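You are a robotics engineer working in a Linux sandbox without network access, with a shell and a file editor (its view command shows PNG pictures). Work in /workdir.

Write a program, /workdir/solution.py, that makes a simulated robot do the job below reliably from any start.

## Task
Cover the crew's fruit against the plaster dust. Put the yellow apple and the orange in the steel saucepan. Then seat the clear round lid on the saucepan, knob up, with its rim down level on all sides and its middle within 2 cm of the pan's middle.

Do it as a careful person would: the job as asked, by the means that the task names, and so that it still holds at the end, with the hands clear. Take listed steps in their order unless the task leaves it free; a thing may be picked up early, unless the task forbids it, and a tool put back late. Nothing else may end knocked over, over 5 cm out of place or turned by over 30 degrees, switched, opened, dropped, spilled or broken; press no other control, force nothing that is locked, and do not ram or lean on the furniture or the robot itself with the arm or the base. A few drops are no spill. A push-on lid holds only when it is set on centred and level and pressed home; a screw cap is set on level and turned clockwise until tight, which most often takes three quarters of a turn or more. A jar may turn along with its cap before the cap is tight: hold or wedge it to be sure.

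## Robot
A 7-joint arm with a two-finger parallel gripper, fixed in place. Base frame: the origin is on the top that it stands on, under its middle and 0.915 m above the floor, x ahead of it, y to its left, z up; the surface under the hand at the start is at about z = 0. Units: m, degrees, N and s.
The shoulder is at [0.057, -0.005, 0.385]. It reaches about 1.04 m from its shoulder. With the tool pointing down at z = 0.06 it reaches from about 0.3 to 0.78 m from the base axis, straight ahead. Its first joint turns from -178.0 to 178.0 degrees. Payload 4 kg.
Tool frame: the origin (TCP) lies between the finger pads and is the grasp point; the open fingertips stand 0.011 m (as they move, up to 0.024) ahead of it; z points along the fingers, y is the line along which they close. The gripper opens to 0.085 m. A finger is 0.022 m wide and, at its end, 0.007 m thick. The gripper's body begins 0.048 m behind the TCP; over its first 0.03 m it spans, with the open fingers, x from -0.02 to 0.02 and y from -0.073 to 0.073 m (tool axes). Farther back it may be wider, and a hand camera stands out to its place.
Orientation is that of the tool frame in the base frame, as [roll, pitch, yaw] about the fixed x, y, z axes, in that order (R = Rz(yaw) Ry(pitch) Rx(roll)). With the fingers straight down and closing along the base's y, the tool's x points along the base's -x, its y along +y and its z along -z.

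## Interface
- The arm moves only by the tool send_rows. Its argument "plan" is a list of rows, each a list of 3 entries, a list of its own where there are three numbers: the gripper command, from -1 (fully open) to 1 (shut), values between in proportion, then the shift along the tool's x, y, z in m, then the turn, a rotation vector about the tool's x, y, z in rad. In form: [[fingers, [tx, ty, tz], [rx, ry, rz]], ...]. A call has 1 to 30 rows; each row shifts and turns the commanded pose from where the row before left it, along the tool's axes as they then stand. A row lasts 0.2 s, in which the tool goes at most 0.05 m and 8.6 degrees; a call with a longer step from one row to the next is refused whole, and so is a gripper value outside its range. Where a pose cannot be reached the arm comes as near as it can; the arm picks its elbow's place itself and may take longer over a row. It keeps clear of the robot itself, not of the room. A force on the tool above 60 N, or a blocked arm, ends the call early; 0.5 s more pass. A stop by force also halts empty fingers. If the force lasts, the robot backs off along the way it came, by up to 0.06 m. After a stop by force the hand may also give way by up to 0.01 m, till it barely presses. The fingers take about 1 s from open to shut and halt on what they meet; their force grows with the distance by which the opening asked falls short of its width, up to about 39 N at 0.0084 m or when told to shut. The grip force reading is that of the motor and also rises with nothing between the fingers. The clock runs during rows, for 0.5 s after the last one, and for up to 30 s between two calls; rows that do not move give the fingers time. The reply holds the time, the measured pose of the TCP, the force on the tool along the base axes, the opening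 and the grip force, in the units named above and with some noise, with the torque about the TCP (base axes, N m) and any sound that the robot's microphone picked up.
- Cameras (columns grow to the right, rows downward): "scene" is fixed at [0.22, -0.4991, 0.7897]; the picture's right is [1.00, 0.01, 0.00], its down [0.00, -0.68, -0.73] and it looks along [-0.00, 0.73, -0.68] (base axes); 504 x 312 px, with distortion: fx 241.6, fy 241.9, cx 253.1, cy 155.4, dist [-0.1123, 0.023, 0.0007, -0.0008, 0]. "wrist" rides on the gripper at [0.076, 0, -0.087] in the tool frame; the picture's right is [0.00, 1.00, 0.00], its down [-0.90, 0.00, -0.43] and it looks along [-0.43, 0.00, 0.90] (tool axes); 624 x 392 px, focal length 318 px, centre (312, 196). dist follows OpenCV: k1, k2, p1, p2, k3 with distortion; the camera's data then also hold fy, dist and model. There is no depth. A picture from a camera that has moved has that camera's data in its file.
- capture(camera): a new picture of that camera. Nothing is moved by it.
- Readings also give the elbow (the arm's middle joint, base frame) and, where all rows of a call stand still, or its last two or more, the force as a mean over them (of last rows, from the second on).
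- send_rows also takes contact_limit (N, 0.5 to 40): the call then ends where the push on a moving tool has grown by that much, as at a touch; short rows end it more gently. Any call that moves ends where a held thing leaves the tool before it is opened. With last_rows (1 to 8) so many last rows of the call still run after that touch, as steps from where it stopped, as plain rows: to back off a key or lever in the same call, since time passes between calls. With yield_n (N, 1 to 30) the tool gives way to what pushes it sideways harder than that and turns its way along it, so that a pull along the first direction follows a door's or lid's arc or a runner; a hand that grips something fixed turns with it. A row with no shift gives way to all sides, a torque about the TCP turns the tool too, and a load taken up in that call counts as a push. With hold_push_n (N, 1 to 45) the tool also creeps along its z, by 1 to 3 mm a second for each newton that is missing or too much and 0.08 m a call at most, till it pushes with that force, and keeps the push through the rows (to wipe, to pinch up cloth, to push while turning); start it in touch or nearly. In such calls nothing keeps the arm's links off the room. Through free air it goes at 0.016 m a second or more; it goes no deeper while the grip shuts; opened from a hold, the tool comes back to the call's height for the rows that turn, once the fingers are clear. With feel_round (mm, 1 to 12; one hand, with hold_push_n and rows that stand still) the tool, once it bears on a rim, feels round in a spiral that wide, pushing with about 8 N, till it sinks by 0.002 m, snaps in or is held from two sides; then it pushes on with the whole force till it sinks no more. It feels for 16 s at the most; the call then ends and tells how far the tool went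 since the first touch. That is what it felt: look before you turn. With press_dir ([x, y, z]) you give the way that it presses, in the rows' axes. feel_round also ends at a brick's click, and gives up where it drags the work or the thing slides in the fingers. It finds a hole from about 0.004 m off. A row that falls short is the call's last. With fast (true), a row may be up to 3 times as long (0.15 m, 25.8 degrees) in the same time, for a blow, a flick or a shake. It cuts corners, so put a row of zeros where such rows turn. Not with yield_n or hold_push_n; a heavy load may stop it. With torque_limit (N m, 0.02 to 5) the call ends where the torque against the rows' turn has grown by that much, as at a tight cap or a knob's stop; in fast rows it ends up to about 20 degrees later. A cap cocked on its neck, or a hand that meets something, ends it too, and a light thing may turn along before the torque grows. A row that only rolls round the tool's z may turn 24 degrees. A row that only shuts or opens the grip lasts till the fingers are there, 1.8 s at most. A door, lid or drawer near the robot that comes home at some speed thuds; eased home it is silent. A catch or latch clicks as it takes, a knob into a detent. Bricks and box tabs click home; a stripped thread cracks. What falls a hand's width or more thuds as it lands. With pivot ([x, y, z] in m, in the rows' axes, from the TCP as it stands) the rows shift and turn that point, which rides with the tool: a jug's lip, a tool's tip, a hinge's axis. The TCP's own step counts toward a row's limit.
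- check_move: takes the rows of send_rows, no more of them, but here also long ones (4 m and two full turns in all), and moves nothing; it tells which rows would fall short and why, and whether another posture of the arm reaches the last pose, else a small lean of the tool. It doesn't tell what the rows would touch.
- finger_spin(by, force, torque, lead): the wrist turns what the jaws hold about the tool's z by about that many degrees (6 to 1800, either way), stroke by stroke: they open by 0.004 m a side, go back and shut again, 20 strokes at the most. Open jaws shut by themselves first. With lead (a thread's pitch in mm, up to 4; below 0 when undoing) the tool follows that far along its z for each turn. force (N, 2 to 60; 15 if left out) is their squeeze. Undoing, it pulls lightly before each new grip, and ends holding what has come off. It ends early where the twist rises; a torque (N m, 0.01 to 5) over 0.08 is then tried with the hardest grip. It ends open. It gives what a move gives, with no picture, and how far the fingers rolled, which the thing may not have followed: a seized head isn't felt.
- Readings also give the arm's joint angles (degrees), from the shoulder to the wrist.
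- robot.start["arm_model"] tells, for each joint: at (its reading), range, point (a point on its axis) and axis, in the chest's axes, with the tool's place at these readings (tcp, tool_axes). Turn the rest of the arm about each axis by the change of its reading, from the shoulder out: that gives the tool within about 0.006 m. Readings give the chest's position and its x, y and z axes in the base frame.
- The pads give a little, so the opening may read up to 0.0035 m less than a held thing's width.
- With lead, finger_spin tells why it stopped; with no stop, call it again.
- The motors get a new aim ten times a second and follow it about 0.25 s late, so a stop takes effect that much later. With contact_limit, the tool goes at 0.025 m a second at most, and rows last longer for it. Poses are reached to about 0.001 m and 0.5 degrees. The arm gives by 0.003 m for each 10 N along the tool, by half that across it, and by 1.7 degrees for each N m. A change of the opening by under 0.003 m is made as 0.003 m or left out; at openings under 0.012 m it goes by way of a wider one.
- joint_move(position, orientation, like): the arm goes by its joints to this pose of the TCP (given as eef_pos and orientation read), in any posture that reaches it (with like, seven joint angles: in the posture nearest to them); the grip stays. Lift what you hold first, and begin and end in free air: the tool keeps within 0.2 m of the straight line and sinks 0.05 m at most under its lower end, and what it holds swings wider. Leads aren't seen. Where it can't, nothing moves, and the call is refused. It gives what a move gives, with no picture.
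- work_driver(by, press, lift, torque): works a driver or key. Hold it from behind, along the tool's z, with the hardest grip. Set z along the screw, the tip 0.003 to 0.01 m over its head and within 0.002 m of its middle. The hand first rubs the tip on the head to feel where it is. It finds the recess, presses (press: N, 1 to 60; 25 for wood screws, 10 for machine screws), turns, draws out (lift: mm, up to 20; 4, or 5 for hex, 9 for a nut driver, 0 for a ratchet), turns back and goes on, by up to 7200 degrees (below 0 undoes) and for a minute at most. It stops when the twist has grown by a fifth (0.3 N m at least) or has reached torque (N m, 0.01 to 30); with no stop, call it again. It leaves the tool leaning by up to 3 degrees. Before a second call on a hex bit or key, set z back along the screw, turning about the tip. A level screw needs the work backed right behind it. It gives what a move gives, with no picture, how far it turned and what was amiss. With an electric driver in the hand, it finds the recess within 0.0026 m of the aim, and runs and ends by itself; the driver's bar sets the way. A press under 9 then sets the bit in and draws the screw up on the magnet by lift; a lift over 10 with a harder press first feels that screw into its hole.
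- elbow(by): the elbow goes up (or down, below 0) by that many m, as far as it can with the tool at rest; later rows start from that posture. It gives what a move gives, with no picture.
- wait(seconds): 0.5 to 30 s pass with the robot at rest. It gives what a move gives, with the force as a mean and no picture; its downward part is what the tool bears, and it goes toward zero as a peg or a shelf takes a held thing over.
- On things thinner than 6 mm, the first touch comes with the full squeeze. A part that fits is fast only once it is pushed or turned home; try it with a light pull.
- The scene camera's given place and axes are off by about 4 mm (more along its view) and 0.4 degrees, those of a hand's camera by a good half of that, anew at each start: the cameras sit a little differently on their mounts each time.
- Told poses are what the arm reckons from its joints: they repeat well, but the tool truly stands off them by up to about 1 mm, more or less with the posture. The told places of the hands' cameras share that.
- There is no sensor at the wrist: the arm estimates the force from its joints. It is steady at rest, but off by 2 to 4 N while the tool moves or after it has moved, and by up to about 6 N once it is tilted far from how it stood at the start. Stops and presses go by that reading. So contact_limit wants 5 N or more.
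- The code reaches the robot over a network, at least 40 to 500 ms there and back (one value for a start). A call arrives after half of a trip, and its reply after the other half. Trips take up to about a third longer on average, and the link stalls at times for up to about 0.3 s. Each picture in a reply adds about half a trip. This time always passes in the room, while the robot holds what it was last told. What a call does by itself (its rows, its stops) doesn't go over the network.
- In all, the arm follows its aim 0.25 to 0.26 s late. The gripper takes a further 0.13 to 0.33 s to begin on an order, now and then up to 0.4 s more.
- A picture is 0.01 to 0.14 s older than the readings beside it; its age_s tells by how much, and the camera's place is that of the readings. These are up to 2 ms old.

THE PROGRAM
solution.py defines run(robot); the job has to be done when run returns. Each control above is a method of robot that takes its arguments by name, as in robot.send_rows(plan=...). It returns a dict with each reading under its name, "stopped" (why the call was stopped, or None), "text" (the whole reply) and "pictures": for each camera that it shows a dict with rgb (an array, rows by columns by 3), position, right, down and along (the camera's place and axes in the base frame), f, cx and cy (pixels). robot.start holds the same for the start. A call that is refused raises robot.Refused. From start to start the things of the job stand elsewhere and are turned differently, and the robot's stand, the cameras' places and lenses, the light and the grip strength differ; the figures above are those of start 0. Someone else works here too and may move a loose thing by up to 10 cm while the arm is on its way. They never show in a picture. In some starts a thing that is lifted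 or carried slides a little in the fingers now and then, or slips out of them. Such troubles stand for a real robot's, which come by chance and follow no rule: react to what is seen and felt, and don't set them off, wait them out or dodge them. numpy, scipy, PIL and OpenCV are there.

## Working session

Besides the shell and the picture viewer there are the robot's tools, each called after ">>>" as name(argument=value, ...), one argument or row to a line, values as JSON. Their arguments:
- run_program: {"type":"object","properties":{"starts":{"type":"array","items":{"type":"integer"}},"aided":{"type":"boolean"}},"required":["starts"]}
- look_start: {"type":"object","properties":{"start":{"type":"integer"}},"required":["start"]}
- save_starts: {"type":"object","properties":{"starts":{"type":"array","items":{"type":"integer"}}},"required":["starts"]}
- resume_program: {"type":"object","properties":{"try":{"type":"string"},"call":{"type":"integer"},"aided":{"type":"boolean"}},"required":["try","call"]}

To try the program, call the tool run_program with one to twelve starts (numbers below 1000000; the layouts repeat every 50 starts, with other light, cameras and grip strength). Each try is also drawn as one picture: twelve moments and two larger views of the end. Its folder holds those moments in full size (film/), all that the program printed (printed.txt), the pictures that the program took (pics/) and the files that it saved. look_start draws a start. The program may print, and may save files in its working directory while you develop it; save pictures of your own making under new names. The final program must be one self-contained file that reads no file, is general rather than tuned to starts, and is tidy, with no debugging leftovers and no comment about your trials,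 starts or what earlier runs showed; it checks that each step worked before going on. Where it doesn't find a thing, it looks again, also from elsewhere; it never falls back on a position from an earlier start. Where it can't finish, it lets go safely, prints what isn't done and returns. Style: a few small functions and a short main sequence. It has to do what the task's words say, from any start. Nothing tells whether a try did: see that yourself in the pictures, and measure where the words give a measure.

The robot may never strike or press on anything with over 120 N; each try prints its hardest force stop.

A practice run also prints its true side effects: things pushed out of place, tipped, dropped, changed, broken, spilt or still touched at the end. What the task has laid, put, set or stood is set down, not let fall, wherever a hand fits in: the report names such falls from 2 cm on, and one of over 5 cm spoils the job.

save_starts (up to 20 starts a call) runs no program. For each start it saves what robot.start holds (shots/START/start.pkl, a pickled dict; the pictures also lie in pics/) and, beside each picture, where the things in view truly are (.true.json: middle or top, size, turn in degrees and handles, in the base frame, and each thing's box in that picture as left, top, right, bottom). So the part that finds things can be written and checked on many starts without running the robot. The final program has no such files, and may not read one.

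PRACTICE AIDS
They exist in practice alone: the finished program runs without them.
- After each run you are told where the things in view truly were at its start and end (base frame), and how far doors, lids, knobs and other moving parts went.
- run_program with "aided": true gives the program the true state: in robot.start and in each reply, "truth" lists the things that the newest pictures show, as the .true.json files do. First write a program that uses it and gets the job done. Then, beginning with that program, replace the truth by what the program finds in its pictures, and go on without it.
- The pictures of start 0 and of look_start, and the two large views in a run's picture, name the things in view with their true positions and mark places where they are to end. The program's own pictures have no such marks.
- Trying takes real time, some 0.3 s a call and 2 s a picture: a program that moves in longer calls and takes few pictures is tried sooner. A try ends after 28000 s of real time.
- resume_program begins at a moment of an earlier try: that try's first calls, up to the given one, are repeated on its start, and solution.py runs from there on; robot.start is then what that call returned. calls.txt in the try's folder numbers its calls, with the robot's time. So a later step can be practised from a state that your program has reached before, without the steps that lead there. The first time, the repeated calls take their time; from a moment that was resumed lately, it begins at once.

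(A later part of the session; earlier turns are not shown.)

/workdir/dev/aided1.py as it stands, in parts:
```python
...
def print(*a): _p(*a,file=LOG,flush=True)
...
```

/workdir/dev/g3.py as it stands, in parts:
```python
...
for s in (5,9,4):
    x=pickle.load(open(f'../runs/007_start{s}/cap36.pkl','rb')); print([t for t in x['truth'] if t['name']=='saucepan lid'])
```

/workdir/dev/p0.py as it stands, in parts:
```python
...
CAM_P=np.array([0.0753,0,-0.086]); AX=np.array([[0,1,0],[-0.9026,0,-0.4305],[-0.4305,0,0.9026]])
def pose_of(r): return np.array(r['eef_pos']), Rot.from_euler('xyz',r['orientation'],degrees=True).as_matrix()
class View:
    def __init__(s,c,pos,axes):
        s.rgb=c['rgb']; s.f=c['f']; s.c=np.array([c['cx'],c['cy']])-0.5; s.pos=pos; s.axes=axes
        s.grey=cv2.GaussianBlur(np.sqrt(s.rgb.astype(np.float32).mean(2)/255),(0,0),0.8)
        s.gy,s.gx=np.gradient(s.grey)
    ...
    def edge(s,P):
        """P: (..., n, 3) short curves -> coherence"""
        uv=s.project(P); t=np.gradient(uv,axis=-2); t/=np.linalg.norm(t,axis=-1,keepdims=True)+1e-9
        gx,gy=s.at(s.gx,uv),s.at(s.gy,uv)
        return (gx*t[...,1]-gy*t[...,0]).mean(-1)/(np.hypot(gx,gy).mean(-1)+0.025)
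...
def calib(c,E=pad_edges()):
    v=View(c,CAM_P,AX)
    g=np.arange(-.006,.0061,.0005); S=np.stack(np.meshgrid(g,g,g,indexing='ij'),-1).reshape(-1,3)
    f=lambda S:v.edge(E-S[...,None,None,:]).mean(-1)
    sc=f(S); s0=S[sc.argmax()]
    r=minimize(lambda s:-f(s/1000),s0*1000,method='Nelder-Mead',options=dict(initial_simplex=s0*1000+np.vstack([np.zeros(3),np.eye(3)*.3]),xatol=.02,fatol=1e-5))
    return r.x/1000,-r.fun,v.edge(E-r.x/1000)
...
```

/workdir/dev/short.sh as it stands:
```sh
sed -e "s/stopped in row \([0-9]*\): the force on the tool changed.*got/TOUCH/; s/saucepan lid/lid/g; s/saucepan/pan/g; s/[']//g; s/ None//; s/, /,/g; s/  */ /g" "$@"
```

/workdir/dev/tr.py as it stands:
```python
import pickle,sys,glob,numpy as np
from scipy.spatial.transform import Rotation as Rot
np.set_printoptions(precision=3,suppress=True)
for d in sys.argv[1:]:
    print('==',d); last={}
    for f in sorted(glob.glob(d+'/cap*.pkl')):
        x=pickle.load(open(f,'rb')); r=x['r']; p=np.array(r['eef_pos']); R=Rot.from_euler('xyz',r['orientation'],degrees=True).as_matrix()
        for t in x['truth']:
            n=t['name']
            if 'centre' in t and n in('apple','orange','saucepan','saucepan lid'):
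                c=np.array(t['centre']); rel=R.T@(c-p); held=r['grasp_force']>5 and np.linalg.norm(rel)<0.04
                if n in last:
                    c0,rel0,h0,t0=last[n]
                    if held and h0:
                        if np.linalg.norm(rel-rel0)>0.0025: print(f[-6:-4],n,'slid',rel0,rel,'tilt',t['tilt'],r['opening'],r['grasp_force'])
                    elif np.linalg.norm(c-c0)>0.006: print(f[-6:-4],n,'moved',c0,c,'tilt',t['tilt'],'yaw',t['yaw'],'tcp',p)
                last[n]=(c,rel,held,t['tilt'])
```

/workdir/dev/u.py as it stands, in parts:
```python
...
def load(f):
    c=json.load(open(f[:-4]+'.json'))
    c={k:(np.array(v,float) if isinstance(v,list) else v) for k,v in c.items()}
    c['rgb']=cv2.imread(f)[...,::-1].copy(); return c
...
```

```bash
cd /workdir/dev && cat > data.py <<'E'
import pickle,glob,numpy as np
from p0 import *
STARTS=(1,2,3,4,5,6,7,9,11,12,13,16)
try: CAL=pickle.load(open('cal.pkl','rb'))
except Exception:
    CAL={s:calib(pickle.load(open(f'../shots/{s}/start.pkl','rb'))['pictures']['wrist'])[0] for s in range(40)}; pickle.dump(CAL,open('cal.pkl','wb'))
def caps(s,run='007'):
    out={}
    for f in sorted(glob.glob(f'../runs/{run}_start{s}/cap*.pkl')):
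        x=pickle.load(open(f,'rb'))
        if x['c']['rgb'].shape[1]!=624: continue
        T={}
        for t in x['truth']:
            if t['name']=='saucepan' and 'top' in t: T['pan']=np.array(t['top'][:2]+[0.])
            elif 'centre' in t: T[t['name']]=t
        if 'pan' not in T and 'saucepan' in T:
            t=T['saucepan']; a=np.radians(t['yaw']); T['pan']=np.array([t['centre'][0]-.083*np.cos(a),t['centre'][1]-.083*np.sin(a),0])
        x['T']=T; out[int(f[-6:-4])]=x
    return out
def view(x,s,cal=1,told=False):
    c=x['c']; p,R=pose_of(x['r']); A=np.array([c['right'],c['down'],c['along']])
    return View(c,(c['position'] if told else p+R@CAM_P)+R@(CAL[s]*cal),A)
E
cat > prof.py <<'E'
from data import *
a=np.radians(np.arange(360)).reshape(24,15)
U=np.stack([np.cos(a),np.sin(a),0*a],-1)
def smap(v,c,rs,zs):
    P=c+rs[None,:,None,None,None]*U+zs[:,None,None,None,None]*np.array([0,0,1.])
    return np.abs(v.edge(P)).mean(-1)
rs=np.arange(.070,.0961,.0005)
out=[]
for name,zs,ns in(('pan',np.arange(-.005,.1051,.001),(2,8,11,12,21,22,23)),('lid',np.arange(-.01,.0301,.0005),(2,23,24,25))):
  for cal,told in((1,0),(1,1),(0,0),(0,1)):
    M=0;k=0
    for s in STARTS:
        X=caps(s)
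        for n in ns:
            x=X[n]
            if name=='pan':
                if 'pan' not in x['T']: continue
                c=x['T']['pan']
            else: c=np.array(x['T']['saucepan lid']['centre'][:2]+[0])
            M=M+smap(view(x,s,cal,told),c,rs,zs);k+=1
    M/=k
    from scipy.ndimage import maximum_filter
    pk=np.argwhere((M==maximum_filter(M,5))); pk=sorted(pk,key=lambda i:-M[tuple(i)])[:6]
    print(name,cal,told,[(round(rs[j]*1000,1),round(zs[i]*1000,1),round(M[i,j],3)) for i,j in pk])
    im=cv2.resize(((M-M.min())/(np.ptp(M))*255).astype(np.uint8)[::-1],(424,660 if name=='pan' else 660),interpolation=cv2.INTER_NEAREST); out.append(im)
cv2.imwrite('v.png',np.vstack([np.hstack(out[:4]),np.hstack(out[4:])]))
E
time python3 prof.py | sed 's/np.float64//g;s/np.float32//g'
```

```text
pan 1 0 [((81.0), (7.0), (0.418)), ((87.5), (94.0), (0.413)), ((83.5), (87.0), (0.405)), ((93.5), (75.0), (0.242)), ((79.0), (103.0), (0.211)), ((70.0), (65.0), (0.197))]
pan 1 1 [((82.0), (5.0), (0.395)), ((88.5), (92.0), (0.359)), ((84.0), (86.0), (0.339)), ((94.0), (74.0), (0.241)), ((80.0), (101.0), (0.208)), ((70.0), (66.0), (0.195))]
pan 0 0 [((81.0), (7.0), (0.374)), ((79.5), (13.0), (0.368)), ((87.5), (94.0), (0.299)), ((86.5), (84.0), (0.277)), ((83.0), (87.0), (0.274)), ((70.0), (65.0), (0.19))]
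pan 0 1 [((80.5), (8.0), (0.366)), ((87.0), (95.0), (0.289)), ((87.0), (83.0), (0.272)), ((82.5), (87.0), (0.268)), ((70.0), (61.0), (0.194)), ((96.0), (38.0), (0.161))]
lid 1 0 [((78.0), (11.5), (0.444)), ((81.0), (14.5), (0.419)), ((78.0), (-0.5), (0.343)), ((87.5), (-8.0), (0.333)), ((89.0), (11.0), (0.318)), ((86.5), (3.0), (0.314))]
lid 1 1 [((79.5), (9.5), (0.43)), ((78.0), (11.0), (0.428)), ((80.5), (14.5), (0.406)), ((78.5), (-1.0), (0.34)), ((88.5), (-9.0), (0.329)), ((88.0), (-7.0), (0.328))]
lid 0 0 [((78.5), (11.5), (0.39)), ((78.5), (-0.5), (0.336)), ((83.5), (-5.0), (0.323)), ((90.0), (6.5), (0.288)), ((90.0), (9.5), (0.279)), ((73.0), (3.5), (0.278))]
lid 0 1 [((78.5), (12.5), (0.389)), ((79.5), (9.5), (0.383)), ((79.0), (15.0), (0.375)), ((78.5), (-2.0), (0.327)), ((77.5), (-0.5), (0.327)), ((85.5), (3.5), (0.322))]
real	2m34.588s
user	2m17.954s
sys	0m11.079s
```

View /workdir/dev/v.png

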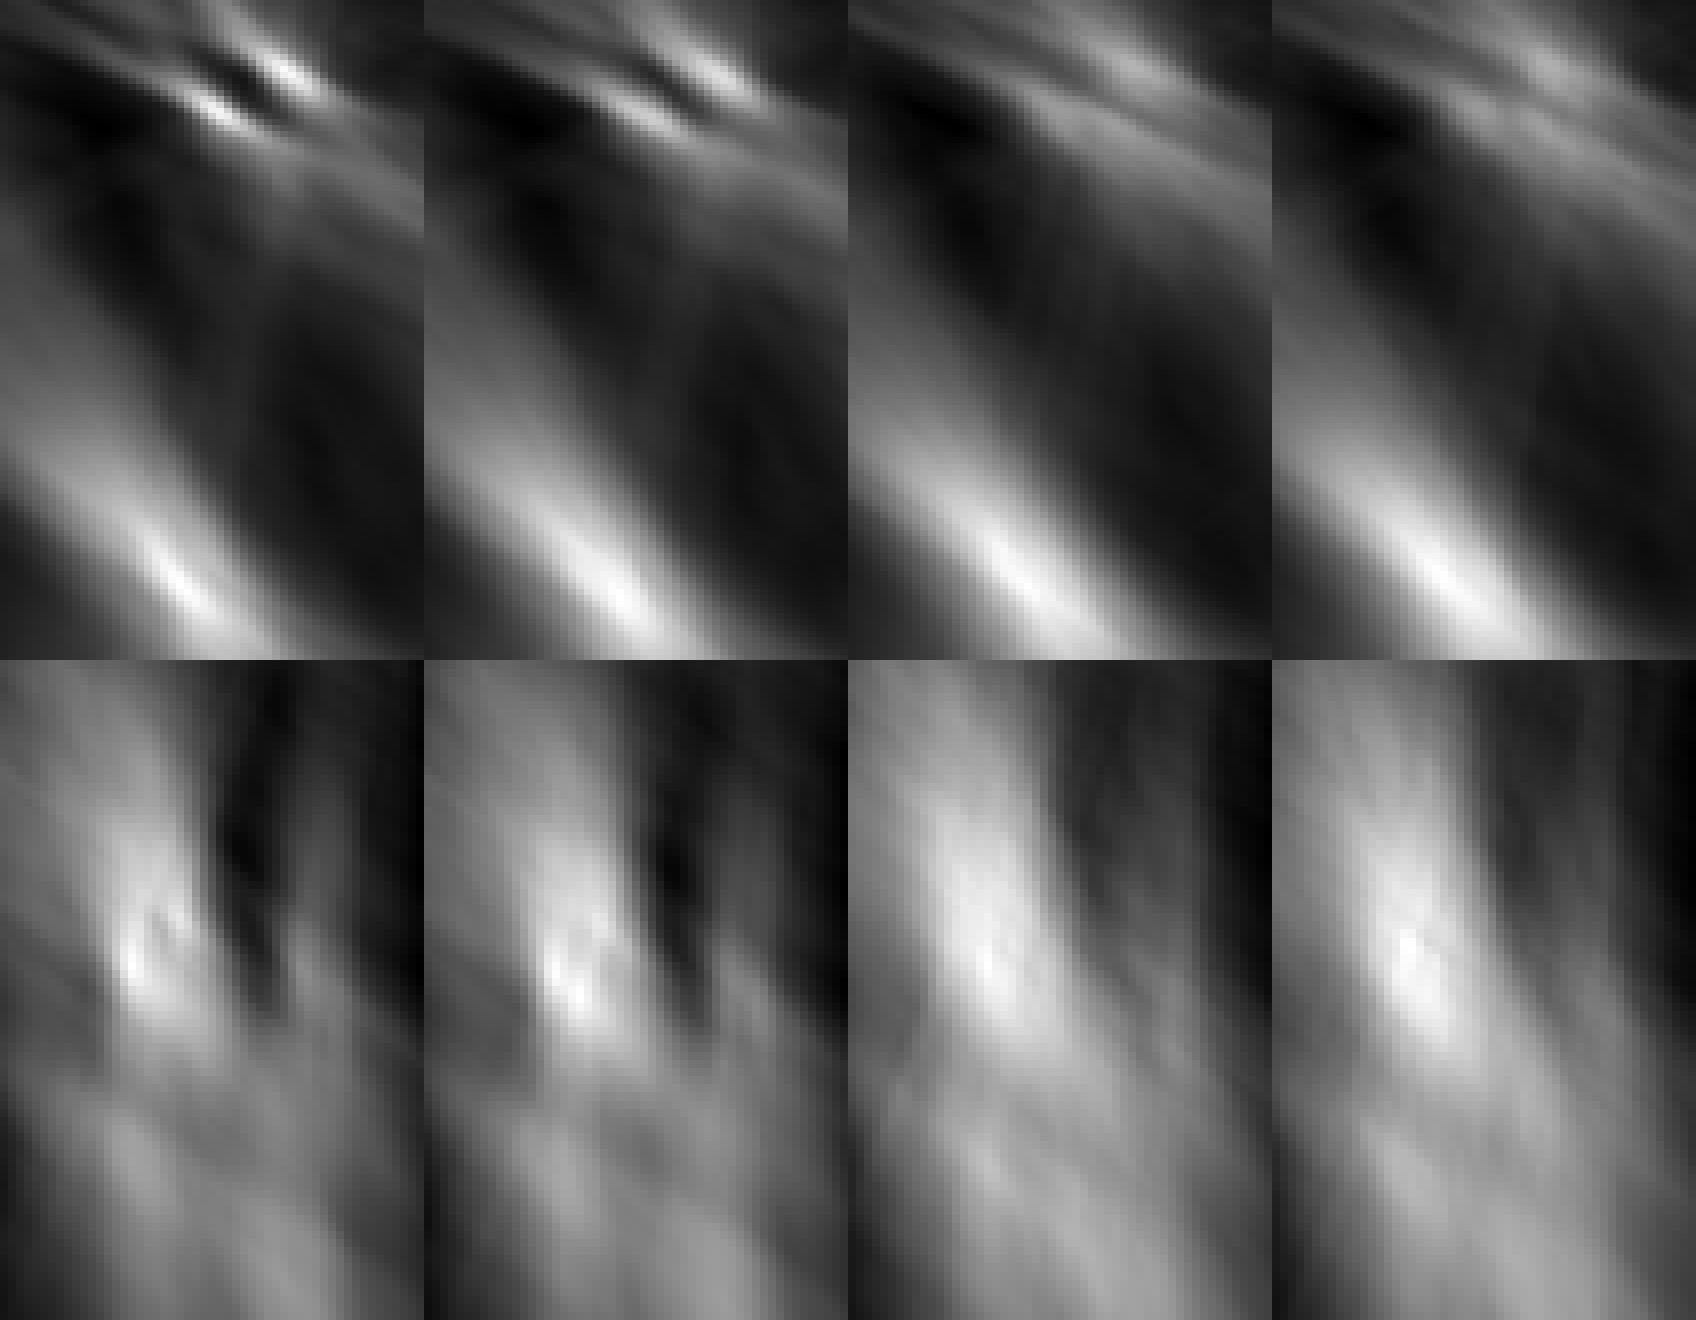

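```bash
cd /workdir/dev && cat > z1.py <<'E'
from data import *
X=caps(1); Y=caps(4)
def cr(x,b,s): 
    return cv2.resize(np.ascontiguousarray(x['c']['rgb'][b[1]:b[3],b[0]:b[2],::-1]),None,fx=s,fy=s,interpolation=cv2.INTER_CUBIC)
a=np.hstack([cr(X[24],(150,0,470,230),3),cr(Y[23],(230,70,422,208),5)])
b=np.hstack([cr(X[36],(200,150,440,300),4),cr(X[11],(150,60,390,210),4)])
cv2.imwrite('v.png',np.vstack([a,b]))
E
python3 z1.py
```

```text
(no output)
```

View /workdir/dev/v.png

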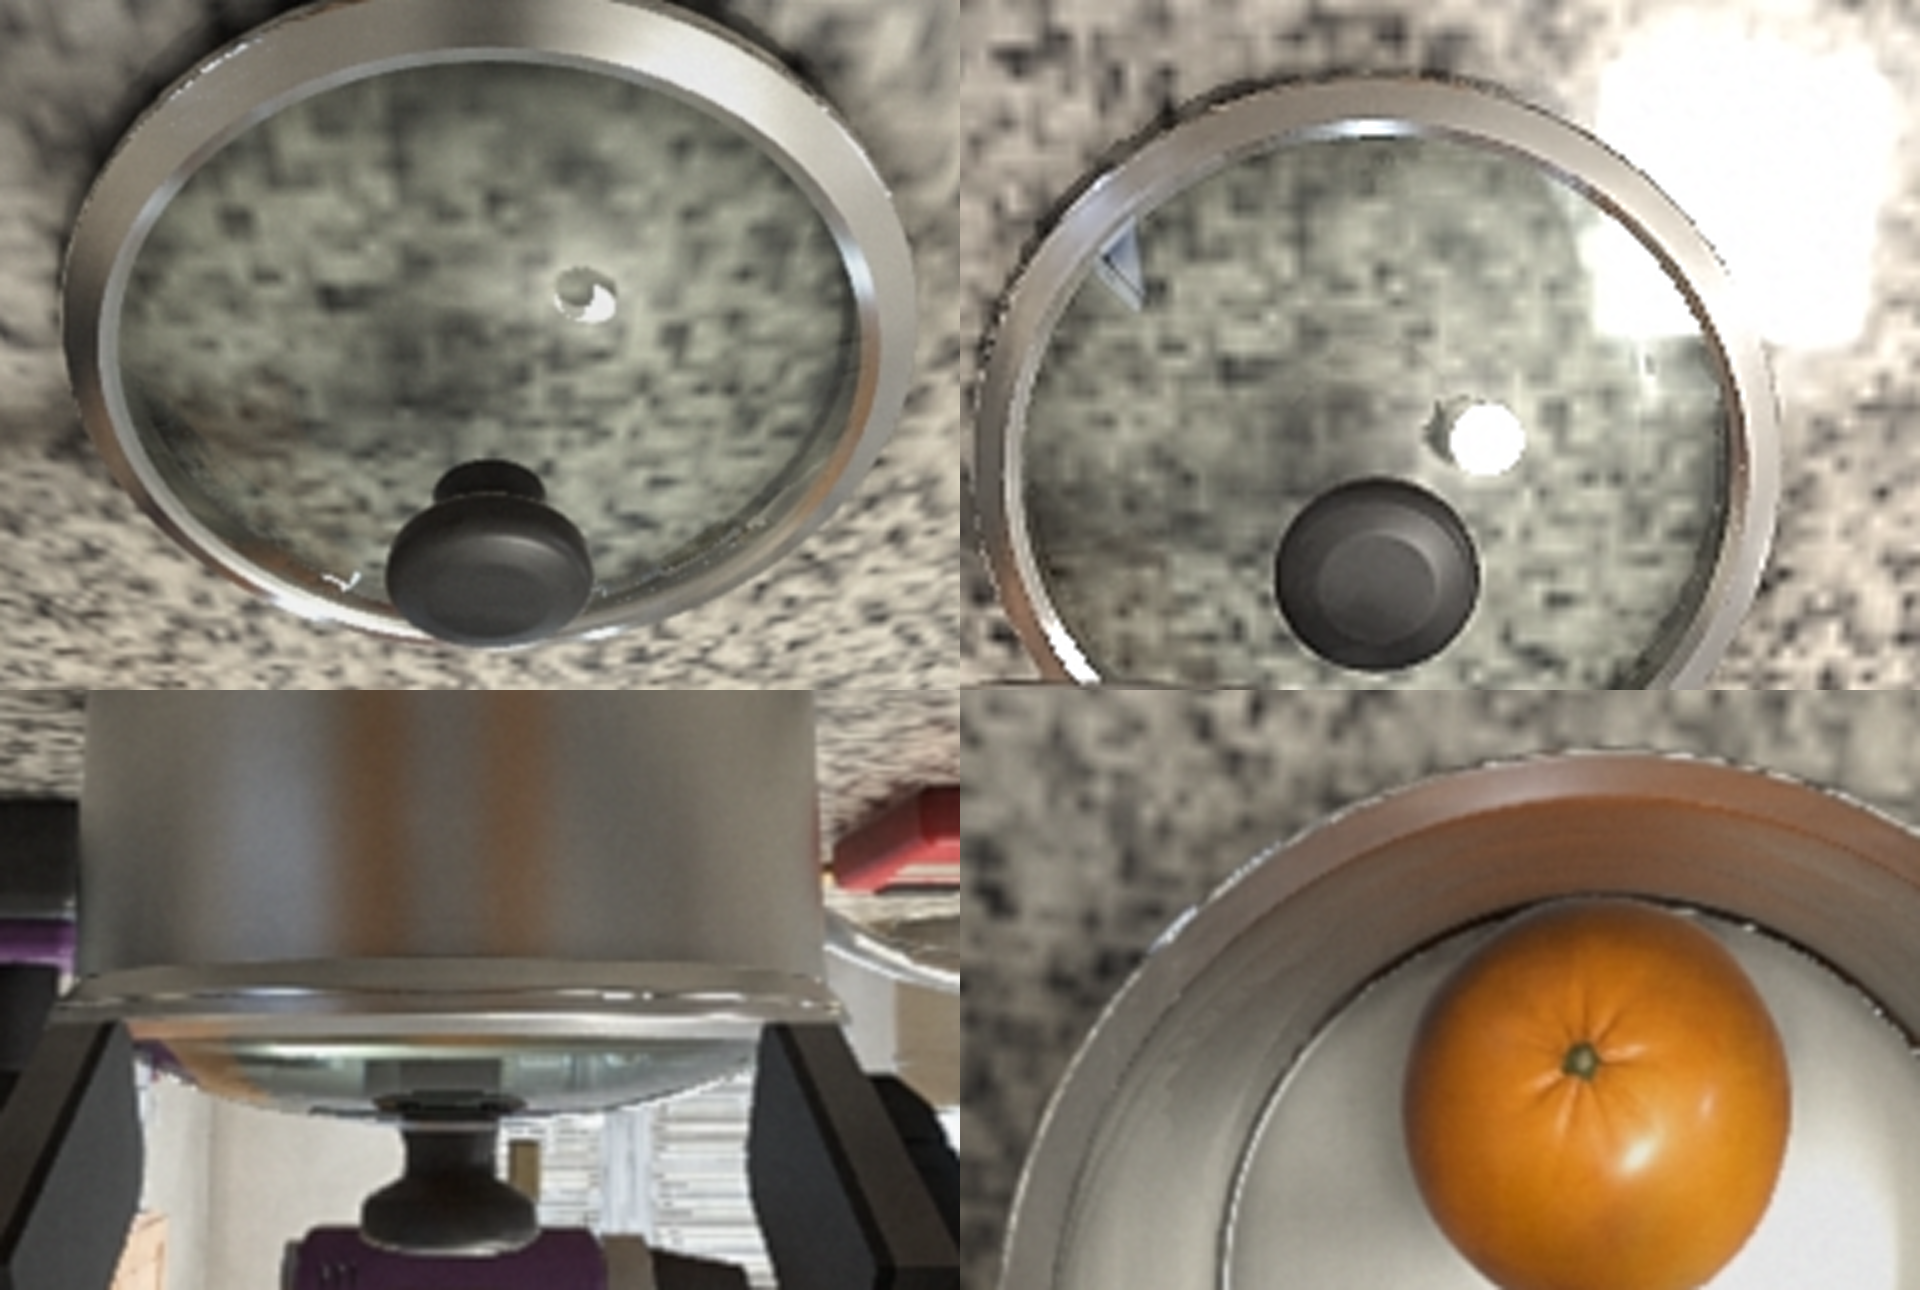

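```bash
cd /workdir && python3 dev/tr.py runs/007_start{2,7,12} runs/008_start{2,7} | grep -v -e "orange moved" -e "apple moved" | cut -c1-170; for s in 2 7; do tail -32 runs/008_start$s/log.txt | bash dev/short.sh | cut -c1-190 | grep -v "^ cap" | head -22; echo; done
```

```text
== runs/007_start2
07 orange slid [-0.001 -0.002  0.003] [ 0.002 -0.     0.002] tilt 0 0.0708 22.7
08 orange slid [ 0.002 -0.     0.002] [-0.001  0.     0.006] tilt 3 0.0708 21.7
29 saucepan lid moved [0.719 0.079 0.044] [0.725 0.082 0.029] tilt 0 yaw -180.0 tcp [0.72  0.083 0.174]
== runs/007_start7
18 orange slid [ 0.001 -0.     0.005] [-0.001 -0.001  0.004] tilt 25 0.066 26.8
28 saucepan lid slid [ 0.01  -0.001  0.027] [0.012 0.001 0.029] tilt 0 0.0408 32.5
29 saucepan lid moved [0.719 0.08  0.041] [0.724 0.083 0.029] tilt 0 yaw -180.0 tcp [0.719 0.084 0.166]
== runs/007_start12
17 orange slid [-0.002 -0.002  0.003] [-0.007 -0.003  0.005] tilt 0 0.0698 27.4
18 orange slid [-0.007 -0.003  0.005] [-0.001  0.     0.004] tilt 22 0.0698 27.0
25 saucepan lid moved [ 0.467 -0.438  0.029] [ 0.435 -0.378  0.029] tilt 0 yaw 136.0 tcp [ 0.468 -0.437  0.056]
== runs/008_start2
28 saucepan lid moved [0.639 0.02  0.034] [0.719 0.074 0.029] tilt 0 yaw 177.0 tcp [0.72  0.082 0.074]
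29 saucepan lid moved [0.719 0.074 0.029] [0.719 0.074 0.139] tilt 0 yaw 177.0 tcp [0.72  0.082 0.184]
30 saucepan lid moved [0.719 0.074 0.139] [ 0.398 -0.007  0.136] tilt 0 yaw 178.0 tcp [0.398 0.002 0.18 ]
31 saucepan lid moved [ 0.398 -0.007  0.136] [ 0.399 -0.007  0.12 ] tilt 4 yaw 178.0 tcp [0.399 0.003 0.165]
== runs/008_start7
17 orange slid [ 0.    -0.     0.002] [-0.008 -0.001  0.005] tilt 0 0.0715 10.9
18 orange slid [-0.008 -0.001  0.005] [-0.    -0.001  0.002] tilt 24 0.0715 10.6
28 saucepan lid slid [ 0.01  -0.001  0.027] [0.01  0.    0.033] tilt 0 0.0408 32.9
 REL [ 0.0135 -0.0004 0.0431] [0.72,0.073,0.089] 0 0.04 24.6 119.4
go [0.72 0.083 0.143] err [-0.5 -1.4 0. ] 0.28 F [-1.5,-1.0,-3.7] o 0.04 25.2 [17 72 -8 36 33 84 63] t 120.3 []
 REL [ 0.0133 -0.0004 0.0431] [0.719,0.073,0.099] 0 0.04 25.2 120.3
go [0.72 0.083 0.153] err [-0.4 -1.2 -0.3] 0.36 F [-0.1,-0.4,-3.2] o 0.04 24.9 [17 72 -8 36 33 85 63] t 121.3 []
 REL [ 0.0143 -0.0004 0.0433] [0.719,0.074,0.108] 0 0.04 24.9 121.3
go [0.72 0.083 0.163] err [ 0. -1.2 -0.2] 0.37 F [0.3,-1.6,-3.5] o 0.04 25.4 [17 71 -8 35 33 86 64] t 122.2 []
 REL [0.0144 0.0001 0.0434] [0.72,0.074,0.118] 0 0.04 25.4 122.2
go [0.72 0.083 0.173] err [-0.4 -1.1 0.5] 0.37 F [-0.8,-1.4,-3.6] o 0.04 24.5 [17 70 -8 35 33 87 64] t 123.1 []
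 REL [ 0.0142 -0.0005 0.0432] [0.719,0.074,0.129] 0 0.04 24.5 123.1
go [0.72 0.083 0.183] err [ 0.1 -0.7 0.5] 0.41 F [-0.3,-0.5,-3.4] o 0.04 24.6 [17 70 -8 34 33 88 65] t 124.1 []
 REL [0.0137 0. 0.0434] [0.72,0.074,0.139] 0 0.04 24.6 124.1
go [0.399 0.002 0.18 ] err [-1.3 -0.1 0.8] 0.44 F [0.0,-0.1,-3.8] o 0.04 24.9 [ 18 34 -7 121 42 47 30] t 127.5 []
wait [0.399 0.002 0.18 ] err [-1.1 -0.3 0.1] 0.27 F [-0.2,0.1,-3.9] o 0.04 24.8 [ 18 34 -7 121 42 47 30] t 128.7 []
go [0.399 0.002 0.12 ] err [ 0.5 1.4 44.8] 0.10 TOUCH F [-0.4,0.7,-0.3] o 0.0397 24.9 [ 19 36 -7 121 43 45 28] t 130.8 []
wait [0.4 0.003 0.165] err [-0.3 -0.4 0.4] 0.23 F [0.9,2.6,0.1] o 0.0397 24.9 [ 19 36 -6 121 44 45 28] t 132.1 []
go [0.399 0.002 0.12 ] err [ 0.9 1.5 45.1] 0.33 TOUCH F [1.5,1.1,0.3] o 0.0389 24.9 [ 18 36 -7 120 43 45 29] t 133.8 []
wait [0.4 0.004 0.165] err [0.4 1.2 2.5] 0.47 F [1.7,3.8,5.1] o 0.0336 24.5 [ 19 36 -7 121 43 45 29] t 135.0 []
grip [0.4 0.004 0.165] err [0. 1.3 2.8] 0.63 F [0.9,-1.2,-1.1] o 0.0641 0.0 [ 19 35 -7 121 43 45 29] t 138.1 []
wait [0.4 0.004 0.165] err [0. 1.3 2.8] 0.63 F [0.9,-1.2,-1.0] o 0.0641 0.0 [ 19 35 -7 121 43 45 29] t 139.3 []
go [0.4 0.05 0.253] err [-2.1 -1.1 -0.6] 0.29 F [-1.2,-1.0,-0.4] o 0.0641 0.1 [ 20 27 -12 113 33 62 36] t 141.6 []
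go [0.399 0.002 0.25 ] err [-1.2 -1.9 -0.5] 0.43 F [-1.0,0.2,0.5] o 0.0641 0.1 [-49 27 -42 118 -3 45 102] t 144.1 []
go [0.399 0.222 0.25 ] err [-0.6 -2.4 -1.5] 0.57 F [0.4,-0.3,1.6] o 0.0641 0.1 [ 35 40 -21 90 31 80 22] t 147.8 []

 REL [0.0105 0.0002 0.032 ] [0.72,0.077,0.098] 0 0.0408 33.1 122.4
go [0.72 0.083 0.143] err [ 0. 0.8 -2.8] 0.29 F [0.4,0.4,-4.6] o 0.0408 32.7 [19 72 -1 36 27 83 65] t 123.4 []
 REL [0.0094 0.0001 0.0318] [0.72,0.077,0.108] 0 0.0408 32.7 123.4
go [0.72 0.083 0.153] err [-0.3 0.3 -2.2] 0.27 F [0.7,0.5,-3.5] o 0.0408 32.6 [19 72 -1 36 27 84 65] t 124.4 []
 REL [0.0102 0.0004 0.0321] [0.72,0.077,0.118] 0 0.0408 32.6 124.4
go [0.72 0.083 0.163] err [ 0. 1. -2.5] 0.29 F [1.3,0.4,-3.6] o 0.0408 32.9 [19 71 -1 35 27 85 66] t 125.3 []
 REL [0.0093 0.0001 0.0322] [0.72,0.077,0.128] 0 0.0408 32.9 125.3
go [0.72 0.083 0.173] err [-0.4 0.3 -2.5] 0.27 F [1.5,0.8,-2.7] o 0.0408 33.1 [19 70 -1 35 27 85 66] t 126.3 []
 REL [ 0.01 -0.0005 0.0318] [0.719,0.077,0.138] 0 0.0408 33.1 126.3
go [0.72 0.083 0.183] err [ 0.1 0.3 -2.2] 0.29 F [1.9,0.4,-2.8] o 0.0408 32.6 [19 70 -1 34 27 86 67] t 127.2 []
 REL [0.0101 0. 0.0321] [0.72,0.077,0.148] 0 0.0408 32.6 127.2
go [0.401 0. 0.18 ] err [-0.7 0.2 -1.3] 0.27 F [1.8,1.7,-1.6] o 0.0408 32.6 [ 24 34 2 120 36 44 37] t 130.7 []
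wait [0.401 0. 0.18 ] err [-0.2 0.3 -1.3] 0.27 F [1.8,1.5,-1.6] o 0.0408 33.1 [ 24 34 2 120 36 44 37] t 132.1 []
go [0.401 0. 0.12 ] err [ 0.1 1. 33.1] 0.29 TOUCH F [1.0,0.1,-2.1] o 0.0408 32.7 [ 25 37 3 121 38 40 34] t 134.7 []
wait [0.401 0.001 0.153] err [0. 0.1 0.2] 0.10 F [0.9,0.1,-2.0] o 0.0408 32.4 [ 25 37 3 121 38 40 34] t 135.9 []
go [0.401 0. 0.12 ] err [ 0.2 1.2 31.8] 0.14 TOUCH F [1.0,0.3,-1.6] o 0.0408 32.9 [ 26 38 4 121 38 40 34] t 137.8 []
wait [0.401 0.001 0.152] err [0. 0.1 0. ] 0.10 F [1.2,0.2,-2.1] o 0.0408 32.4 [ 26 38 3 121 38 40 34] t 139.0 []
grip [0.401 0.001 0.152] err [ 0.1 -1.4 0. ] 0.10 F [1.0,0.3,1.2] o 0.0636 0.0 [ 25 38 4 121 39 40 34] t 140.8 []
wait [0.401 0.001 0.152] err [ 0.1 -1.4 -0.1] 0.10 F [0.9,0.3,1.3] o 0.0636 0.0 [ 25 38 4 121 39 40 34] t 142.1 []
go [0.401 0.048 0.24 ] err [-0.4 -0.8 -0.4] 0.14 F [-0.2,-0.3,2.1] o 0.0636 0.0 [ 28 28 -2 114 30 58 40] t 144.3 []
go [0.401 0. 0.25 ] err [ 0.3 -0.6 0.1] 0.22 F [-0.1,0.0,1.0] o 0.0636 0.0 [-41 24 -32 117 -10 46 109] t 146.9 []
go [0.401 0.22 0.25 ] err [-0.5 -0.7 0.2] 0.33 F [1.1,1.4,0.9] o 0.0636 0.1 [44 38 -6 91 23 76 30] t 149.9 []
```

```bash
cd /workdir/dev && cat > p1.py <<'E'
from data import *
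import time
UP=np.array([0,0,1.])
class V2:
    def __init__(s,v,pre=0.7,eps=0.02,sig=0.8):
        s.pos,s.axes,s.f,s.c,s.rgb=v.pos,v.axes,v.f,v.c,v.rgb
        g=cv2.GaussianBlur(np.sqrt(s.rgb.astype(np.float32).mean(2)/255),(0,0),pre)
        gy,gx=np.gradient(g); s.g=np.dstack([gx,gy]); e=gx*gx+gy*gy
        q=np.dstack([gy*gy-gx*gx,-2*gx*gy])/(e+eps**2)[...,None]
        s.q=cv2.GaussianBlur(q,(0,0),sig); s.qc=cv2.GaussianBlur(q,(0,0),2.0)
    def project(s,P):
        d=(P-s.pos).astype(np.float32)@s.axes.T.astype(np.float32); return np.float32(s.c)+np.float32(s.f)*d[...,:2]/np.maximum(d[...,2:],1e-3)
    def at(s,im,uv):
        m=uv.reshape(len(uv),-1,2); out=np.concatenate([cv2.remap(im,m[i:i+30000],None,cv2.INTER_LINEAR) for i in range(0,len(m),30000)])
        return out.reshape(uv.shape[:-1]+im.shape[2:])
    def tens(s,P,field):
        uv=s.project(P); t=np.roll(uv,1,-2)-np.roll(uv,-1,-2); q=s.at(field,uv); a,b=t[...,0],t[...,1]
        return (q[...,0]*(a*a-b*b)+q[...,1]*2*a*b)/(a*a+b*b+1e-9)
    def coh(s,P,n=8,eps=.025):
        uv=s.project(P); t=np.roll(uv,1,-2)-np.roll(uv,-1,-2); g=s.at(s.g,uv); a,b=t[...,0],t[...,1]
        c=(g[...,0]*b-g[...,1]*a)/np.sqrt(a*a+b*b+1e-9); m=np.hypot(g[...,0],g[...,1]); sh=c.shape[:-1]+(-1,n)
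        return np.abs(c.reshape(sh).mean(-1))/(m.reshape(sh).mean(-1)+eps)
def rings(prof,n):
    a=np.arange(n)*2*np.pi/n
    return np.array([np.c_[r*np.cos(a),r*np.sin(a),z+0*a] for r,z in prof])
def cem(f,x,sd,first=1500,n=200,it=10):
    rng=np.random.default_rng(0); x=np.asarray(x,float)
    X=x+rng.uniform(-1,1,(first,len(x)))*sd; S=f(X)
    for i in range(it):
        k=np.argsort(-S)[:20]; X,S=X[k],S[k]
        N=X[rng.integers(0,4,n)]+0.7*(X[rng.integers(0,20,n)]-X[rng.integers(0,20,n)])
        X=np.vstack([X,N]); S=np.r_[S,f(N)]
    return X[S.argmax()],S.max()
PAN=[(.0875,.094),(.0835,.087),(.081,.007)]
LID=[(.078,.0115),(.081,.0145),(.0895,.010)]
if __name__=='__main__':
  for name,prof,ns in(('pan',PAN,(2,8,11,12,21,22,23)),('lid',LID,(2,23,24,25))):
    P=rings(prof,192); E={}
    for s in STARTS:
        X=caps(s)
        for n in ns:
            x=X[n]
            if name=='pan':
                if 'pan' not in x['T']: continue
                c=x['T']['pan']
            else: c=np.array(x['T']['saucepan lid']['centre'][:2]+[0])
            v=V2(view(x,s))
            for m,f in(('tens',lambda C:v.tens(P+C[:,None,None],v.q).mean((1,2))),('coh2',lambda C:(v.coh(P+C[:,None,None])**2).mean((1,2)))):
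              for dz in(0,.006):
                b,sc=cem(f,c,[.008,.008,dz],first=600,n=100,it=8); E.setdefault((m,dz,n),[]).append(np.r_[(b-c)*1000,sc])
    for k in sorted(E):
        e=np.array(E[k]); print(name,k,e[:,:3].mean(0).round(1),e[:,:3].std(0).round(1),np.abs(e[:,:3]).max(0).round(1),'%.2f %.2f'%(e[:,3].min(),e[:,3].mean()))
E
time python3 p1.py
```

```text
pan ('coh2', 0, 2) [ 0.1 -0.4  0. ] [1.2 1.  0. ] [1.8 2.5 0. ] 0.25 0.33
pan ('coh2', 0, 8) [-0.6 -0.3  0. ] [0.7 0.6 0. ] [1.5 1.4 0. ] 0.17 0.22
pan ('coh2', 0, 11) [-0.6 -0.2  0. ] [0.7 0.7 0. ] [1.7 1.2 0. ] 0.28 0.34
pan ('coh2', 0, 12) [-0.1 -0.3  0. ] [0.7 0.6 0. ] [1.7 1.4 0. ] 0.31 0.35
pan ('coh2', 0, 21) [-0.3 -0.2  0. ] [0.7 0.4 0. ] [2.4 0.9 0. ] 0.25 0.33
pan ('coh2', 0, 22) [ 0.1 -0.3  0. ] [0.8 0.6 0. ] [1.4 1.6 0. ] 0.28 0.33
pan ('coh2', 0, 23) [ 0.4 -0.4  0. ] [1.  1.5 0. ] [2.2 2.6 0. ] 0.18 0.21
pan ('coh2', 0.006, 2) [-0.  -0.4 -0.4] [1.  1.  1.2] [1.8 2.5 2.4] 0.25 0.33
pan ('coh2', 0.006, 8) [-0.5 -0.3 -0.5] [0.7 0.6 0.6] [1.5 1.4 1.3] 0.17 0.22
pan ('coh2', 0.006, 11) [-0.6 -0.2 -0.1] [0.7 0.7 0.4] [2.  1.2 1.1] 0.30 0.35
pan ('coh2', 0.006, 12) [-0.2 -0.3 -0.3] [0.7 0.6 0.5] [1.8 1.4 1. ] 0.32 0.35
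pan ('coh2', 0.006, 21) [-0.3 -0.3 -0.4] [0.7 0.4 0.4] [2.3 0.9 1.1] 0.29 0.34
pan ('coh2', 0.006, 22) [-0.  -0.4 -0.4] [0.8 0.6 0.5] [1.5 1.6 1.4] 0.31 0.34
pan ('coh2', 0.006, 23) [-0.1 -0.8 -0.8] [1.  1.  1.3] [2.4 2.4 2.8] 0.19 0.21
pan ('tens', 0, 2) [ 0.2 -0.4  0. ] [1.2 1.  0. ] [2.  2.5 0. ] 0.41 0.48
pan ('tens', 0, 8) [-0.5 -0.5  0. ] [0.6 0.6 0. ] [1.5 1.7 0. ] 0.27 0.32
pan ('tens', 0, 11) [-0.5 -0.2  0. ] [0.7 0.7 0. ] [1.7 1.3 0. ] 0.45 0.50
pan ('tens', 0, 12) [-0.1 -0.3  0. ] [0.7 0.6 0. ] [1.6 1.4 0. ] 0.47 0.52
pan ('tens', 0, 21) [-0.3 -0.2  0. ] [0.7 0.4 0. ] [2.3 0.9 0. ] 0.43 0.49
pan ('tens', 0, 22) [ 0.1 -0.3  0. ] [0.7 0.6 0. ] [1.3 1.6 0. ] 0.45 0.50
pan ('tens', 0, 23) [ 0.6 -0.1  0. ] [1.  1.6 0. ] [2.5 2.6 0. ] 0.26 0.27
pan ('tens', 0.006, 2) [-0.2 -0.5 -1.3] [1.1 1.  1.1] [1.9 2.6 3.1] 0.42 0.49
pan ('tens', 0.006, 8) [-0.3 -0.5 -0.6] [0.7 0.6 0.8] [1.4 1.6 2.6] 0.27 0.33
pan ('tens', 0.006, 11) [-0.6 -0.3 -0.2] [0.8 0.7 0.4] [1.9 1.3 1.2] 0.48 0.50
pan ('tens', 0.006, 12) [-0.2 -0.3 -0.4] [0.7 0.6 0.5] [1.8 1.4 1.3] 0.48 0.52
pan ('tens', 0.006, 21) [-0.3 -0.2 -0.4] [0.7 0.4 0.4] [2.3 0.9 1.3] 0.48 0.51
pan ('tens', 0.006, 22) [-0.  -0.4 -0.4] [0.8 0.6 0.5] [1.5 1.6 1.3] 0.46 0.50
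pan ('tens', 0.006, 23) [1.5 0.8 1.1] [1.9 1.4 2.6] [3.9 3.8 4.7] 0.26 0.28
lid ('coh2', 0, 2) [0.1 0.2 0. ] [1.4 1.6 0. ] [2.1 3.6 0. ] 0.23 0.29
lid ('coh2', 0, 23) [ 0.2 -0.   0. ] [0.8 1.2 0. ] [1.5 1.7 0. ] 0.25 0.29
lid ('coh2', 0, 24) [ 0.3 -0.5  0. ] [0.7 1.  0. ] [1.4 2.8 0. ] 0.26 0.32
lid ('coh2', 0, 25) [ 0.3 -0.   0. ] [0.6 0.7 0. ] [1.7 1.7 0. ] 0.15 0.20
lid ('coh2', 0.006, 2) [-0.4  0.2  1.9] [1.3 1.4 1.4] [1.8 3.6 4.4] 0.23 0.30
lid ('coh2', 0.006, 23) [0.1 0.2 1.4] [0.8 1.1 0.7] [1.4 1.7 2.9] 0.26 0.30
lid ('coh2', 0.006, 24) [ 0.6 -0.   1. ] [0.7 0.7 0.6] [1.6 1.3 2.5] 0.30 0.34
lid ('coh2', 0.006, 25) [ 0.1 -0.2 -0.2] [0.4 0.5 0.4] [0.7 1.4 1.4] 0.15 0.21
lid ('tens', 0, 2) [-1.3 -0.   0. ] [3.3 1.5 0. ] [9.2 3.6 0. ] 0.37 0.43
lid ('tens', 0, 23) [ 0.2 -0.   0. ] [0.8 1.2 0. ] [1.5 1.7 0. ] 0.41 0.44
lid ('tens', 0, 24) [ 0.5 -0.3  0. ] [0.7 0.8 0. ] [1.5 1.5 0. ] 0.46 0.52
lid ('tens', 0, 25) [ 0.2 -0.1  0. ] [0.4 0.5 0. ] [0.6 1.2 0. ] 0.22 0.31
lid ('tens', 0.006, 2) [-2.1  0.1  0.5] [3.8 1.5 1.3] [9.9 3.7 2.5] 0.38 0.43
lid ('tens', 0.006, 23) [0.1 0.2 1.4] [0.8 1.  0.7] [1.5 1.7 2.5] 0.41 0.45
lid ('tens', 0.006, 24) [0.5 0.  1. ] [0.7 0.7 0.6] [1.6 1.4 2.4] 0.51 0.55
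lid ('tens', 0.006, 25) [ 0.1 -0.2 -0.2] [0.4 0.5 0.4] [0.7 1.7 1.3] 0.23 0.32
real	0m24.570s
user	0m22.734s
sys	0m1.085s
```

```bash
cd /workdir/dev && cat > prof2.py <<'E'
from p1 import *
from scipy.ndimage import maximum_filter
out=[]
for name,prof,ns,rs,zs in(('pan',PAN,(8,11,12,21,22,23),np.arange(.078,.0921,.00025),np.arange(.08,.1,.00025)),('pan',PAN,(8,11,12,21,22,23),np.arange(.074,.0881,.00025),np.arange(-.004,.016,.00025)),('lid',LID,(23,24,25),np.arange(.074,.0941,.00025),np.arange(-.003,.02,.00025)),('lid',LID,(23,24,25),np.arange(.008,.0251,.00025),np.arange(.025,.06,.00025))):
    P=rings(prof,192); M=0;k=0
    G=np.stack(np.meshgrid(rs,zs),-1).reshape(-1,2); Q=rings(G,192).astype(np.float32)
    for s in STARTS:
        X=caps(s)
        for n in ns:
            x=X[n]
            if name=='pan':
                if 'pan' not in x['T']: continue
                c=x['T']['pan']
            else: c=np.array(x['T']['saucepan lid']['centre'][:2]+[0])
            v=V2(view(x,s))
            b,sc=cem(lambda C:(v.coh(P+C[:,None,None])**2).mean((1,2)),c,[.004,.004,.001],first=300,n=100,it=8)
            M=M+(v.coh(Q+b.astype(np.float32),eps=.05)**2).mean(-1).reshape(len(zs),-1);k+=1
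    M/=k
    pk=np.argwhere((M==maximum_filter(M,5))); pk=sorted(pk,key=lambda i:-M[tuple(i)])[:7]
    print(name,[(float(round(rs[j]*1000,2)),float(round(zs[i]*1000,2)),float(round(M[i,j],3))) for i,j in pk])
    out.append(cv2.resize(((M-M.min())/(np.ptp(M))*255).astype(np.uint8)[::-1],(400,500),interpolation=cv2.INTER_NEAREST))
cv2.imwrite('v.png',np.hstack(out))
E
time python3 prof2.py
```

```text
pan [(87.5, 94.0, 0.18799999356269836), (83.25, 87.25, 0.1860000044107437), (86.5, 82.5, 0.0949999988079071), (87.75, 81.0, 0.07999999821186066), (91.25, 80.0, 0.05900000035762787), (80.0, 100.0, 0.03500000014901161), (78.25, 80.25, 0.019999999552965164)]
pan [(81.5, 6.5, 0.1770000010728836), (83.25, 8.75, 0.10499999672174454)]
lid [(78.0, 11.5, 0.2280000001192093), (81.0, 14.5, 0.17900000512599945), (88.75, 11.25, 0.12300000339746475), (78.25, 16.5, 0.10899999737739563), (88.25, 2.5, 0.08900000154972076), (88.5, 5.0, 0.08900000154972076), (88.25, 3.5, 0.08799999952316284)]
lid [(20.25, 54.75, 0.2549999952316284), (11.75, 32.0, 0.23999999463558197), (19.0, 56.75, 0.2280000001192093), (11.75, 58.75, 0.11100000143051147), (22.5, 59.75, 0.09200000017881393), (17.25, 41.25, 0.09000000357627869), (23.75, 45.0, 0.08399999886751175)]
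real	0m24.534s
user	0m22.638s
sys	0m1.558s
```

View /workdir/dev/v.png

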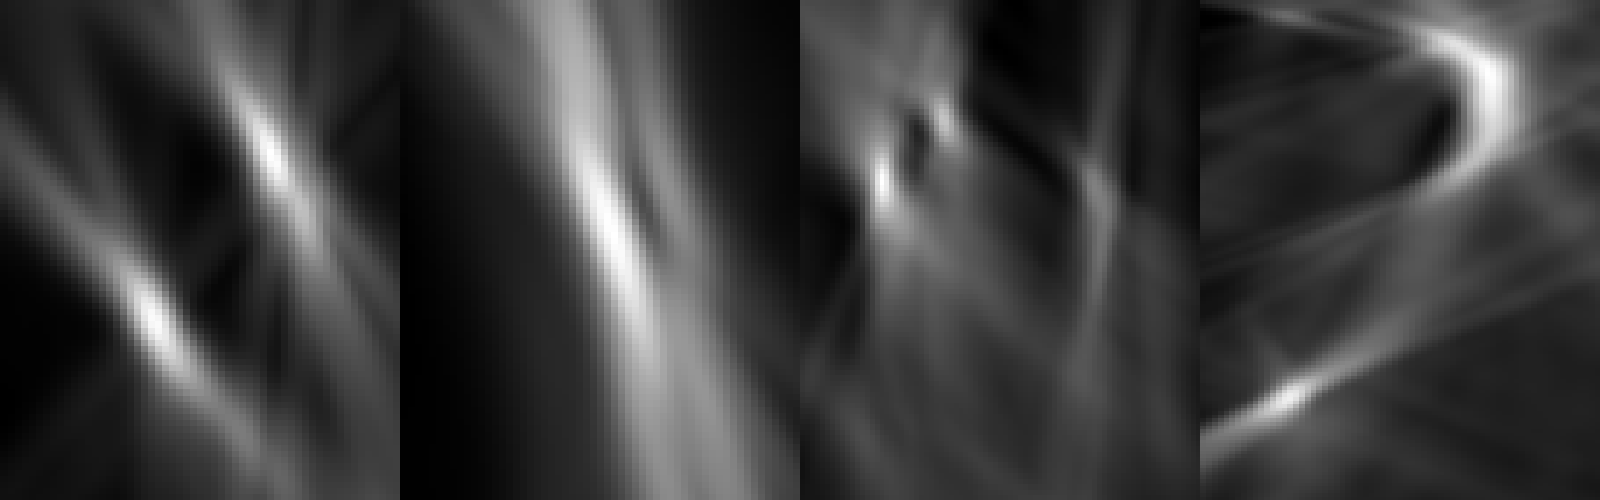

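```bash
cd /workdir/dev && cat > col.py <<'E'
from p1 import *
for s in STARTS:
    X=caps(s); line=f'{s:2d}'
    for name in('orange','apple'):
      for ns in((3,13,14,4),(22,)):
        A=[]
        for n in ns:
            x=X[n]; v=V2(view(x,s))
            if name not in x['T']: continue
            c=np.array(x['T'][name]['centre']); uv=v.project(c); r=v.f*.032/np.linalg.norm(c-v.pos)
            yy,xx=np.mgrid[:392,:624]; m=np.hypot(xx-uv[0],yy-uv[1])<r
            hsv=cv2.cvtColor(v.rgb.astype(np.float32)/255,cv2.COLOR_RGB2HSV); A.append(hsv[m])
        A=np.vstack(A); q=np.percentile(A,[5,50,95],axis=0)
        line+=' | %s H %2.0f %2.0f %2.0f S %.2f %.2f V %.2f'%(name[0],*q[:,0],*q[:2,1],q[0,2])
    print(line,np.median(X[3]['c']['rgb'].reshape(-1,3),0))
for t in pickle.load(open('../runs/007_start1/cap02.pkl','rb'))['truth']:
    if 'centre' in t: print(t['name'],t['centre'],t['size'],t.get('foot_top_z'))
# handle profile
for r0 in np.arange(.10,.25,.02):
    M=0;ys=np.arange(.004,.02,.0005);zs=np.arange(.06,.11,.001)
    G=np.stack(np.meshgrid(ys,zs),-1).reshape(-1,2)
    for s in STARTS:
        X=caps(s)
        for n in(2,12,23,35):
            x=X[n]; v=V2(view(x,s)); T=x['T']
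            if 'saucepan' not in T: continue
            a=np.radians(T['saucepan']['yaw']); u=np.array([np.cos(a),np.sin(a),0]); w=np.cross(UP,u)
            for k in(-1,1):
                P=T['pan']+np.linspace(r0,r0+.02,16)[None,:,None]*u+k*G[:,0,None,None]*w+G[:,1,None,None]*UP
                M=M+np.hypot(0,v.coh(P,16)[:,0])**2
    print('%.2f'%r0,G[M.argmax()],M.max()/96)
E
python3 col.py
```

```text
 1 | o H 28 32 35 S 0.59 0.85 V 0.59 | o H 27 32 36 S 0.71 0.85 V 0.49 | a H 46 49 52 S 0.44 0.67 V 0.45 | a H 41 48 49 S 0.55 0.69 V 0.47 [137. 129. 110.]
 2 | o H 32 35 38 S 0.44 0.77 V 0.74 | o H 30 33 37 S 0.64 0.84 V 0.54 | a H 48 53 57 S 0.36 0.61 V 0.50 | a H 45 52 54 S 0.52 0.63 V 0.47 [98. 99. 94.]
 3 | o H 28 32 35 S 0.60 0.87 V 0.58 | o H 29 32 35 S 0.73 0.88 V 0.51 | a H 45 48 49 S 0.46 0.65 V 0.48 | a H 46 48 49 S 0.59 0.67 V 0.36 [97. 91. 73.]
 4 | o H 29 32 37 S 0.53 0.85 V 0.73 | o H 28 32 34 S 0.66 0.86 V 0.65 | a H 45 47 54 S 0.47 0.65 V 0.56 | a H 42 46 48 S 0.61 0.69 V 0.38 [98. 91. 83.]
 5 | o H 31 40 50 S 0.41 0.78 V 0.95 | o H 27 31 38 S 0.65 0.84 V 0.55 | a H 47 53 60 S 0.37 0.64 V 0.72 | a H 44 48 55 S 0.56 0.66 V 0.60 [135. 128. 117.]
 6 | o H 30 35 39 S 0.49 0.78 V 0.87 | o H 27 30 34 S 0.73 0.87 V 0.53 | a H 45 47 59 S 0.35 0.67 V 0.58 | a H 42 45 47 S 0.60 0.71 V 0.49 [118. 108.  92.]
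 7 | o H 30 33 36 S 0.52 0.81 V 0.78 | o H 29 32 34 S 0.66 0.87 V 0.60 | a H 44 48 52 S 0.41 0.66 V 0.55 | a H 43 47 49 S 0.62 0.70 V 0.36 [92. 86. 78.]
 9 | o H 30 34 38 S 0.54 0.83 V 0.76 | o H 29 32 35 S 0.65 0.88 V 0.67 | a H 43 47 48 S 0.44 0.65 V 0.45 | a H 43 46 48 S 0.59 0.67 V 0.40 [136. 127. 117.]
11 | o H 31 34 37 S 0.42 0.76 V 0.79 | o H 28 31 34 S 0.66 0.86 V 0.47 | a H 45 49 53 S 0.50 0.67 V 0.49 | a H 45 48 51 S 0.56 0.68 V 0.48 [104. 100.  94.]
12 | o H 28 31 35 S 0.53 0.84 V 0.76 | o H 29 31 33 S 0.68 0.89 V 0.65 | a H 43 46 48 S 0.46 0.67 V 0.48 | a H 43 46 47 S 0.59 0.69 V 0.41 [118. 108.  93.]
13 | o H 29 34 43 S 0.40 0.73 V 0.87 | o H 28 33 36 S 0.56 0.84 V 0.71 | a H 45 49 57 S 0.33 0.63 V 0.58 | a H 44 47 48 S 0.58 0.67 V 0.45 [104.  96.  90.]
16 | o H 30 33 36 S 0.52 0.81 V 0.75 | o H 29 32 35 S 0.66 0.87 V 0.55 | a H 47 50 52 S 0.41 0.63 V 0.45 | a H 44 49 51 S 0.54 0.65 V 0.30 [109. 106.  89.]
apple [0.878, 0.1, 0.033] [0.075, 0.075, 0.065] [0.0, 0.065]
orange [0.847, -0.039, 0.036] [0.074, 0.076, 0.072] [0.0, 0.072]
saucepan lid [0.64, 0.02, 0.029] [0.18, 0.18, 0.058] [0.0, 0.058]Traceback (most recent call last):
  File "/workdir/dev/col.py", line 17, in <module>
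    if 'centre' in t: print(t['name'],t['centre'],t['size'],t.get('foot_top_z'))
                                                  ~^^^^^^^^
KeyError: 'size'
```

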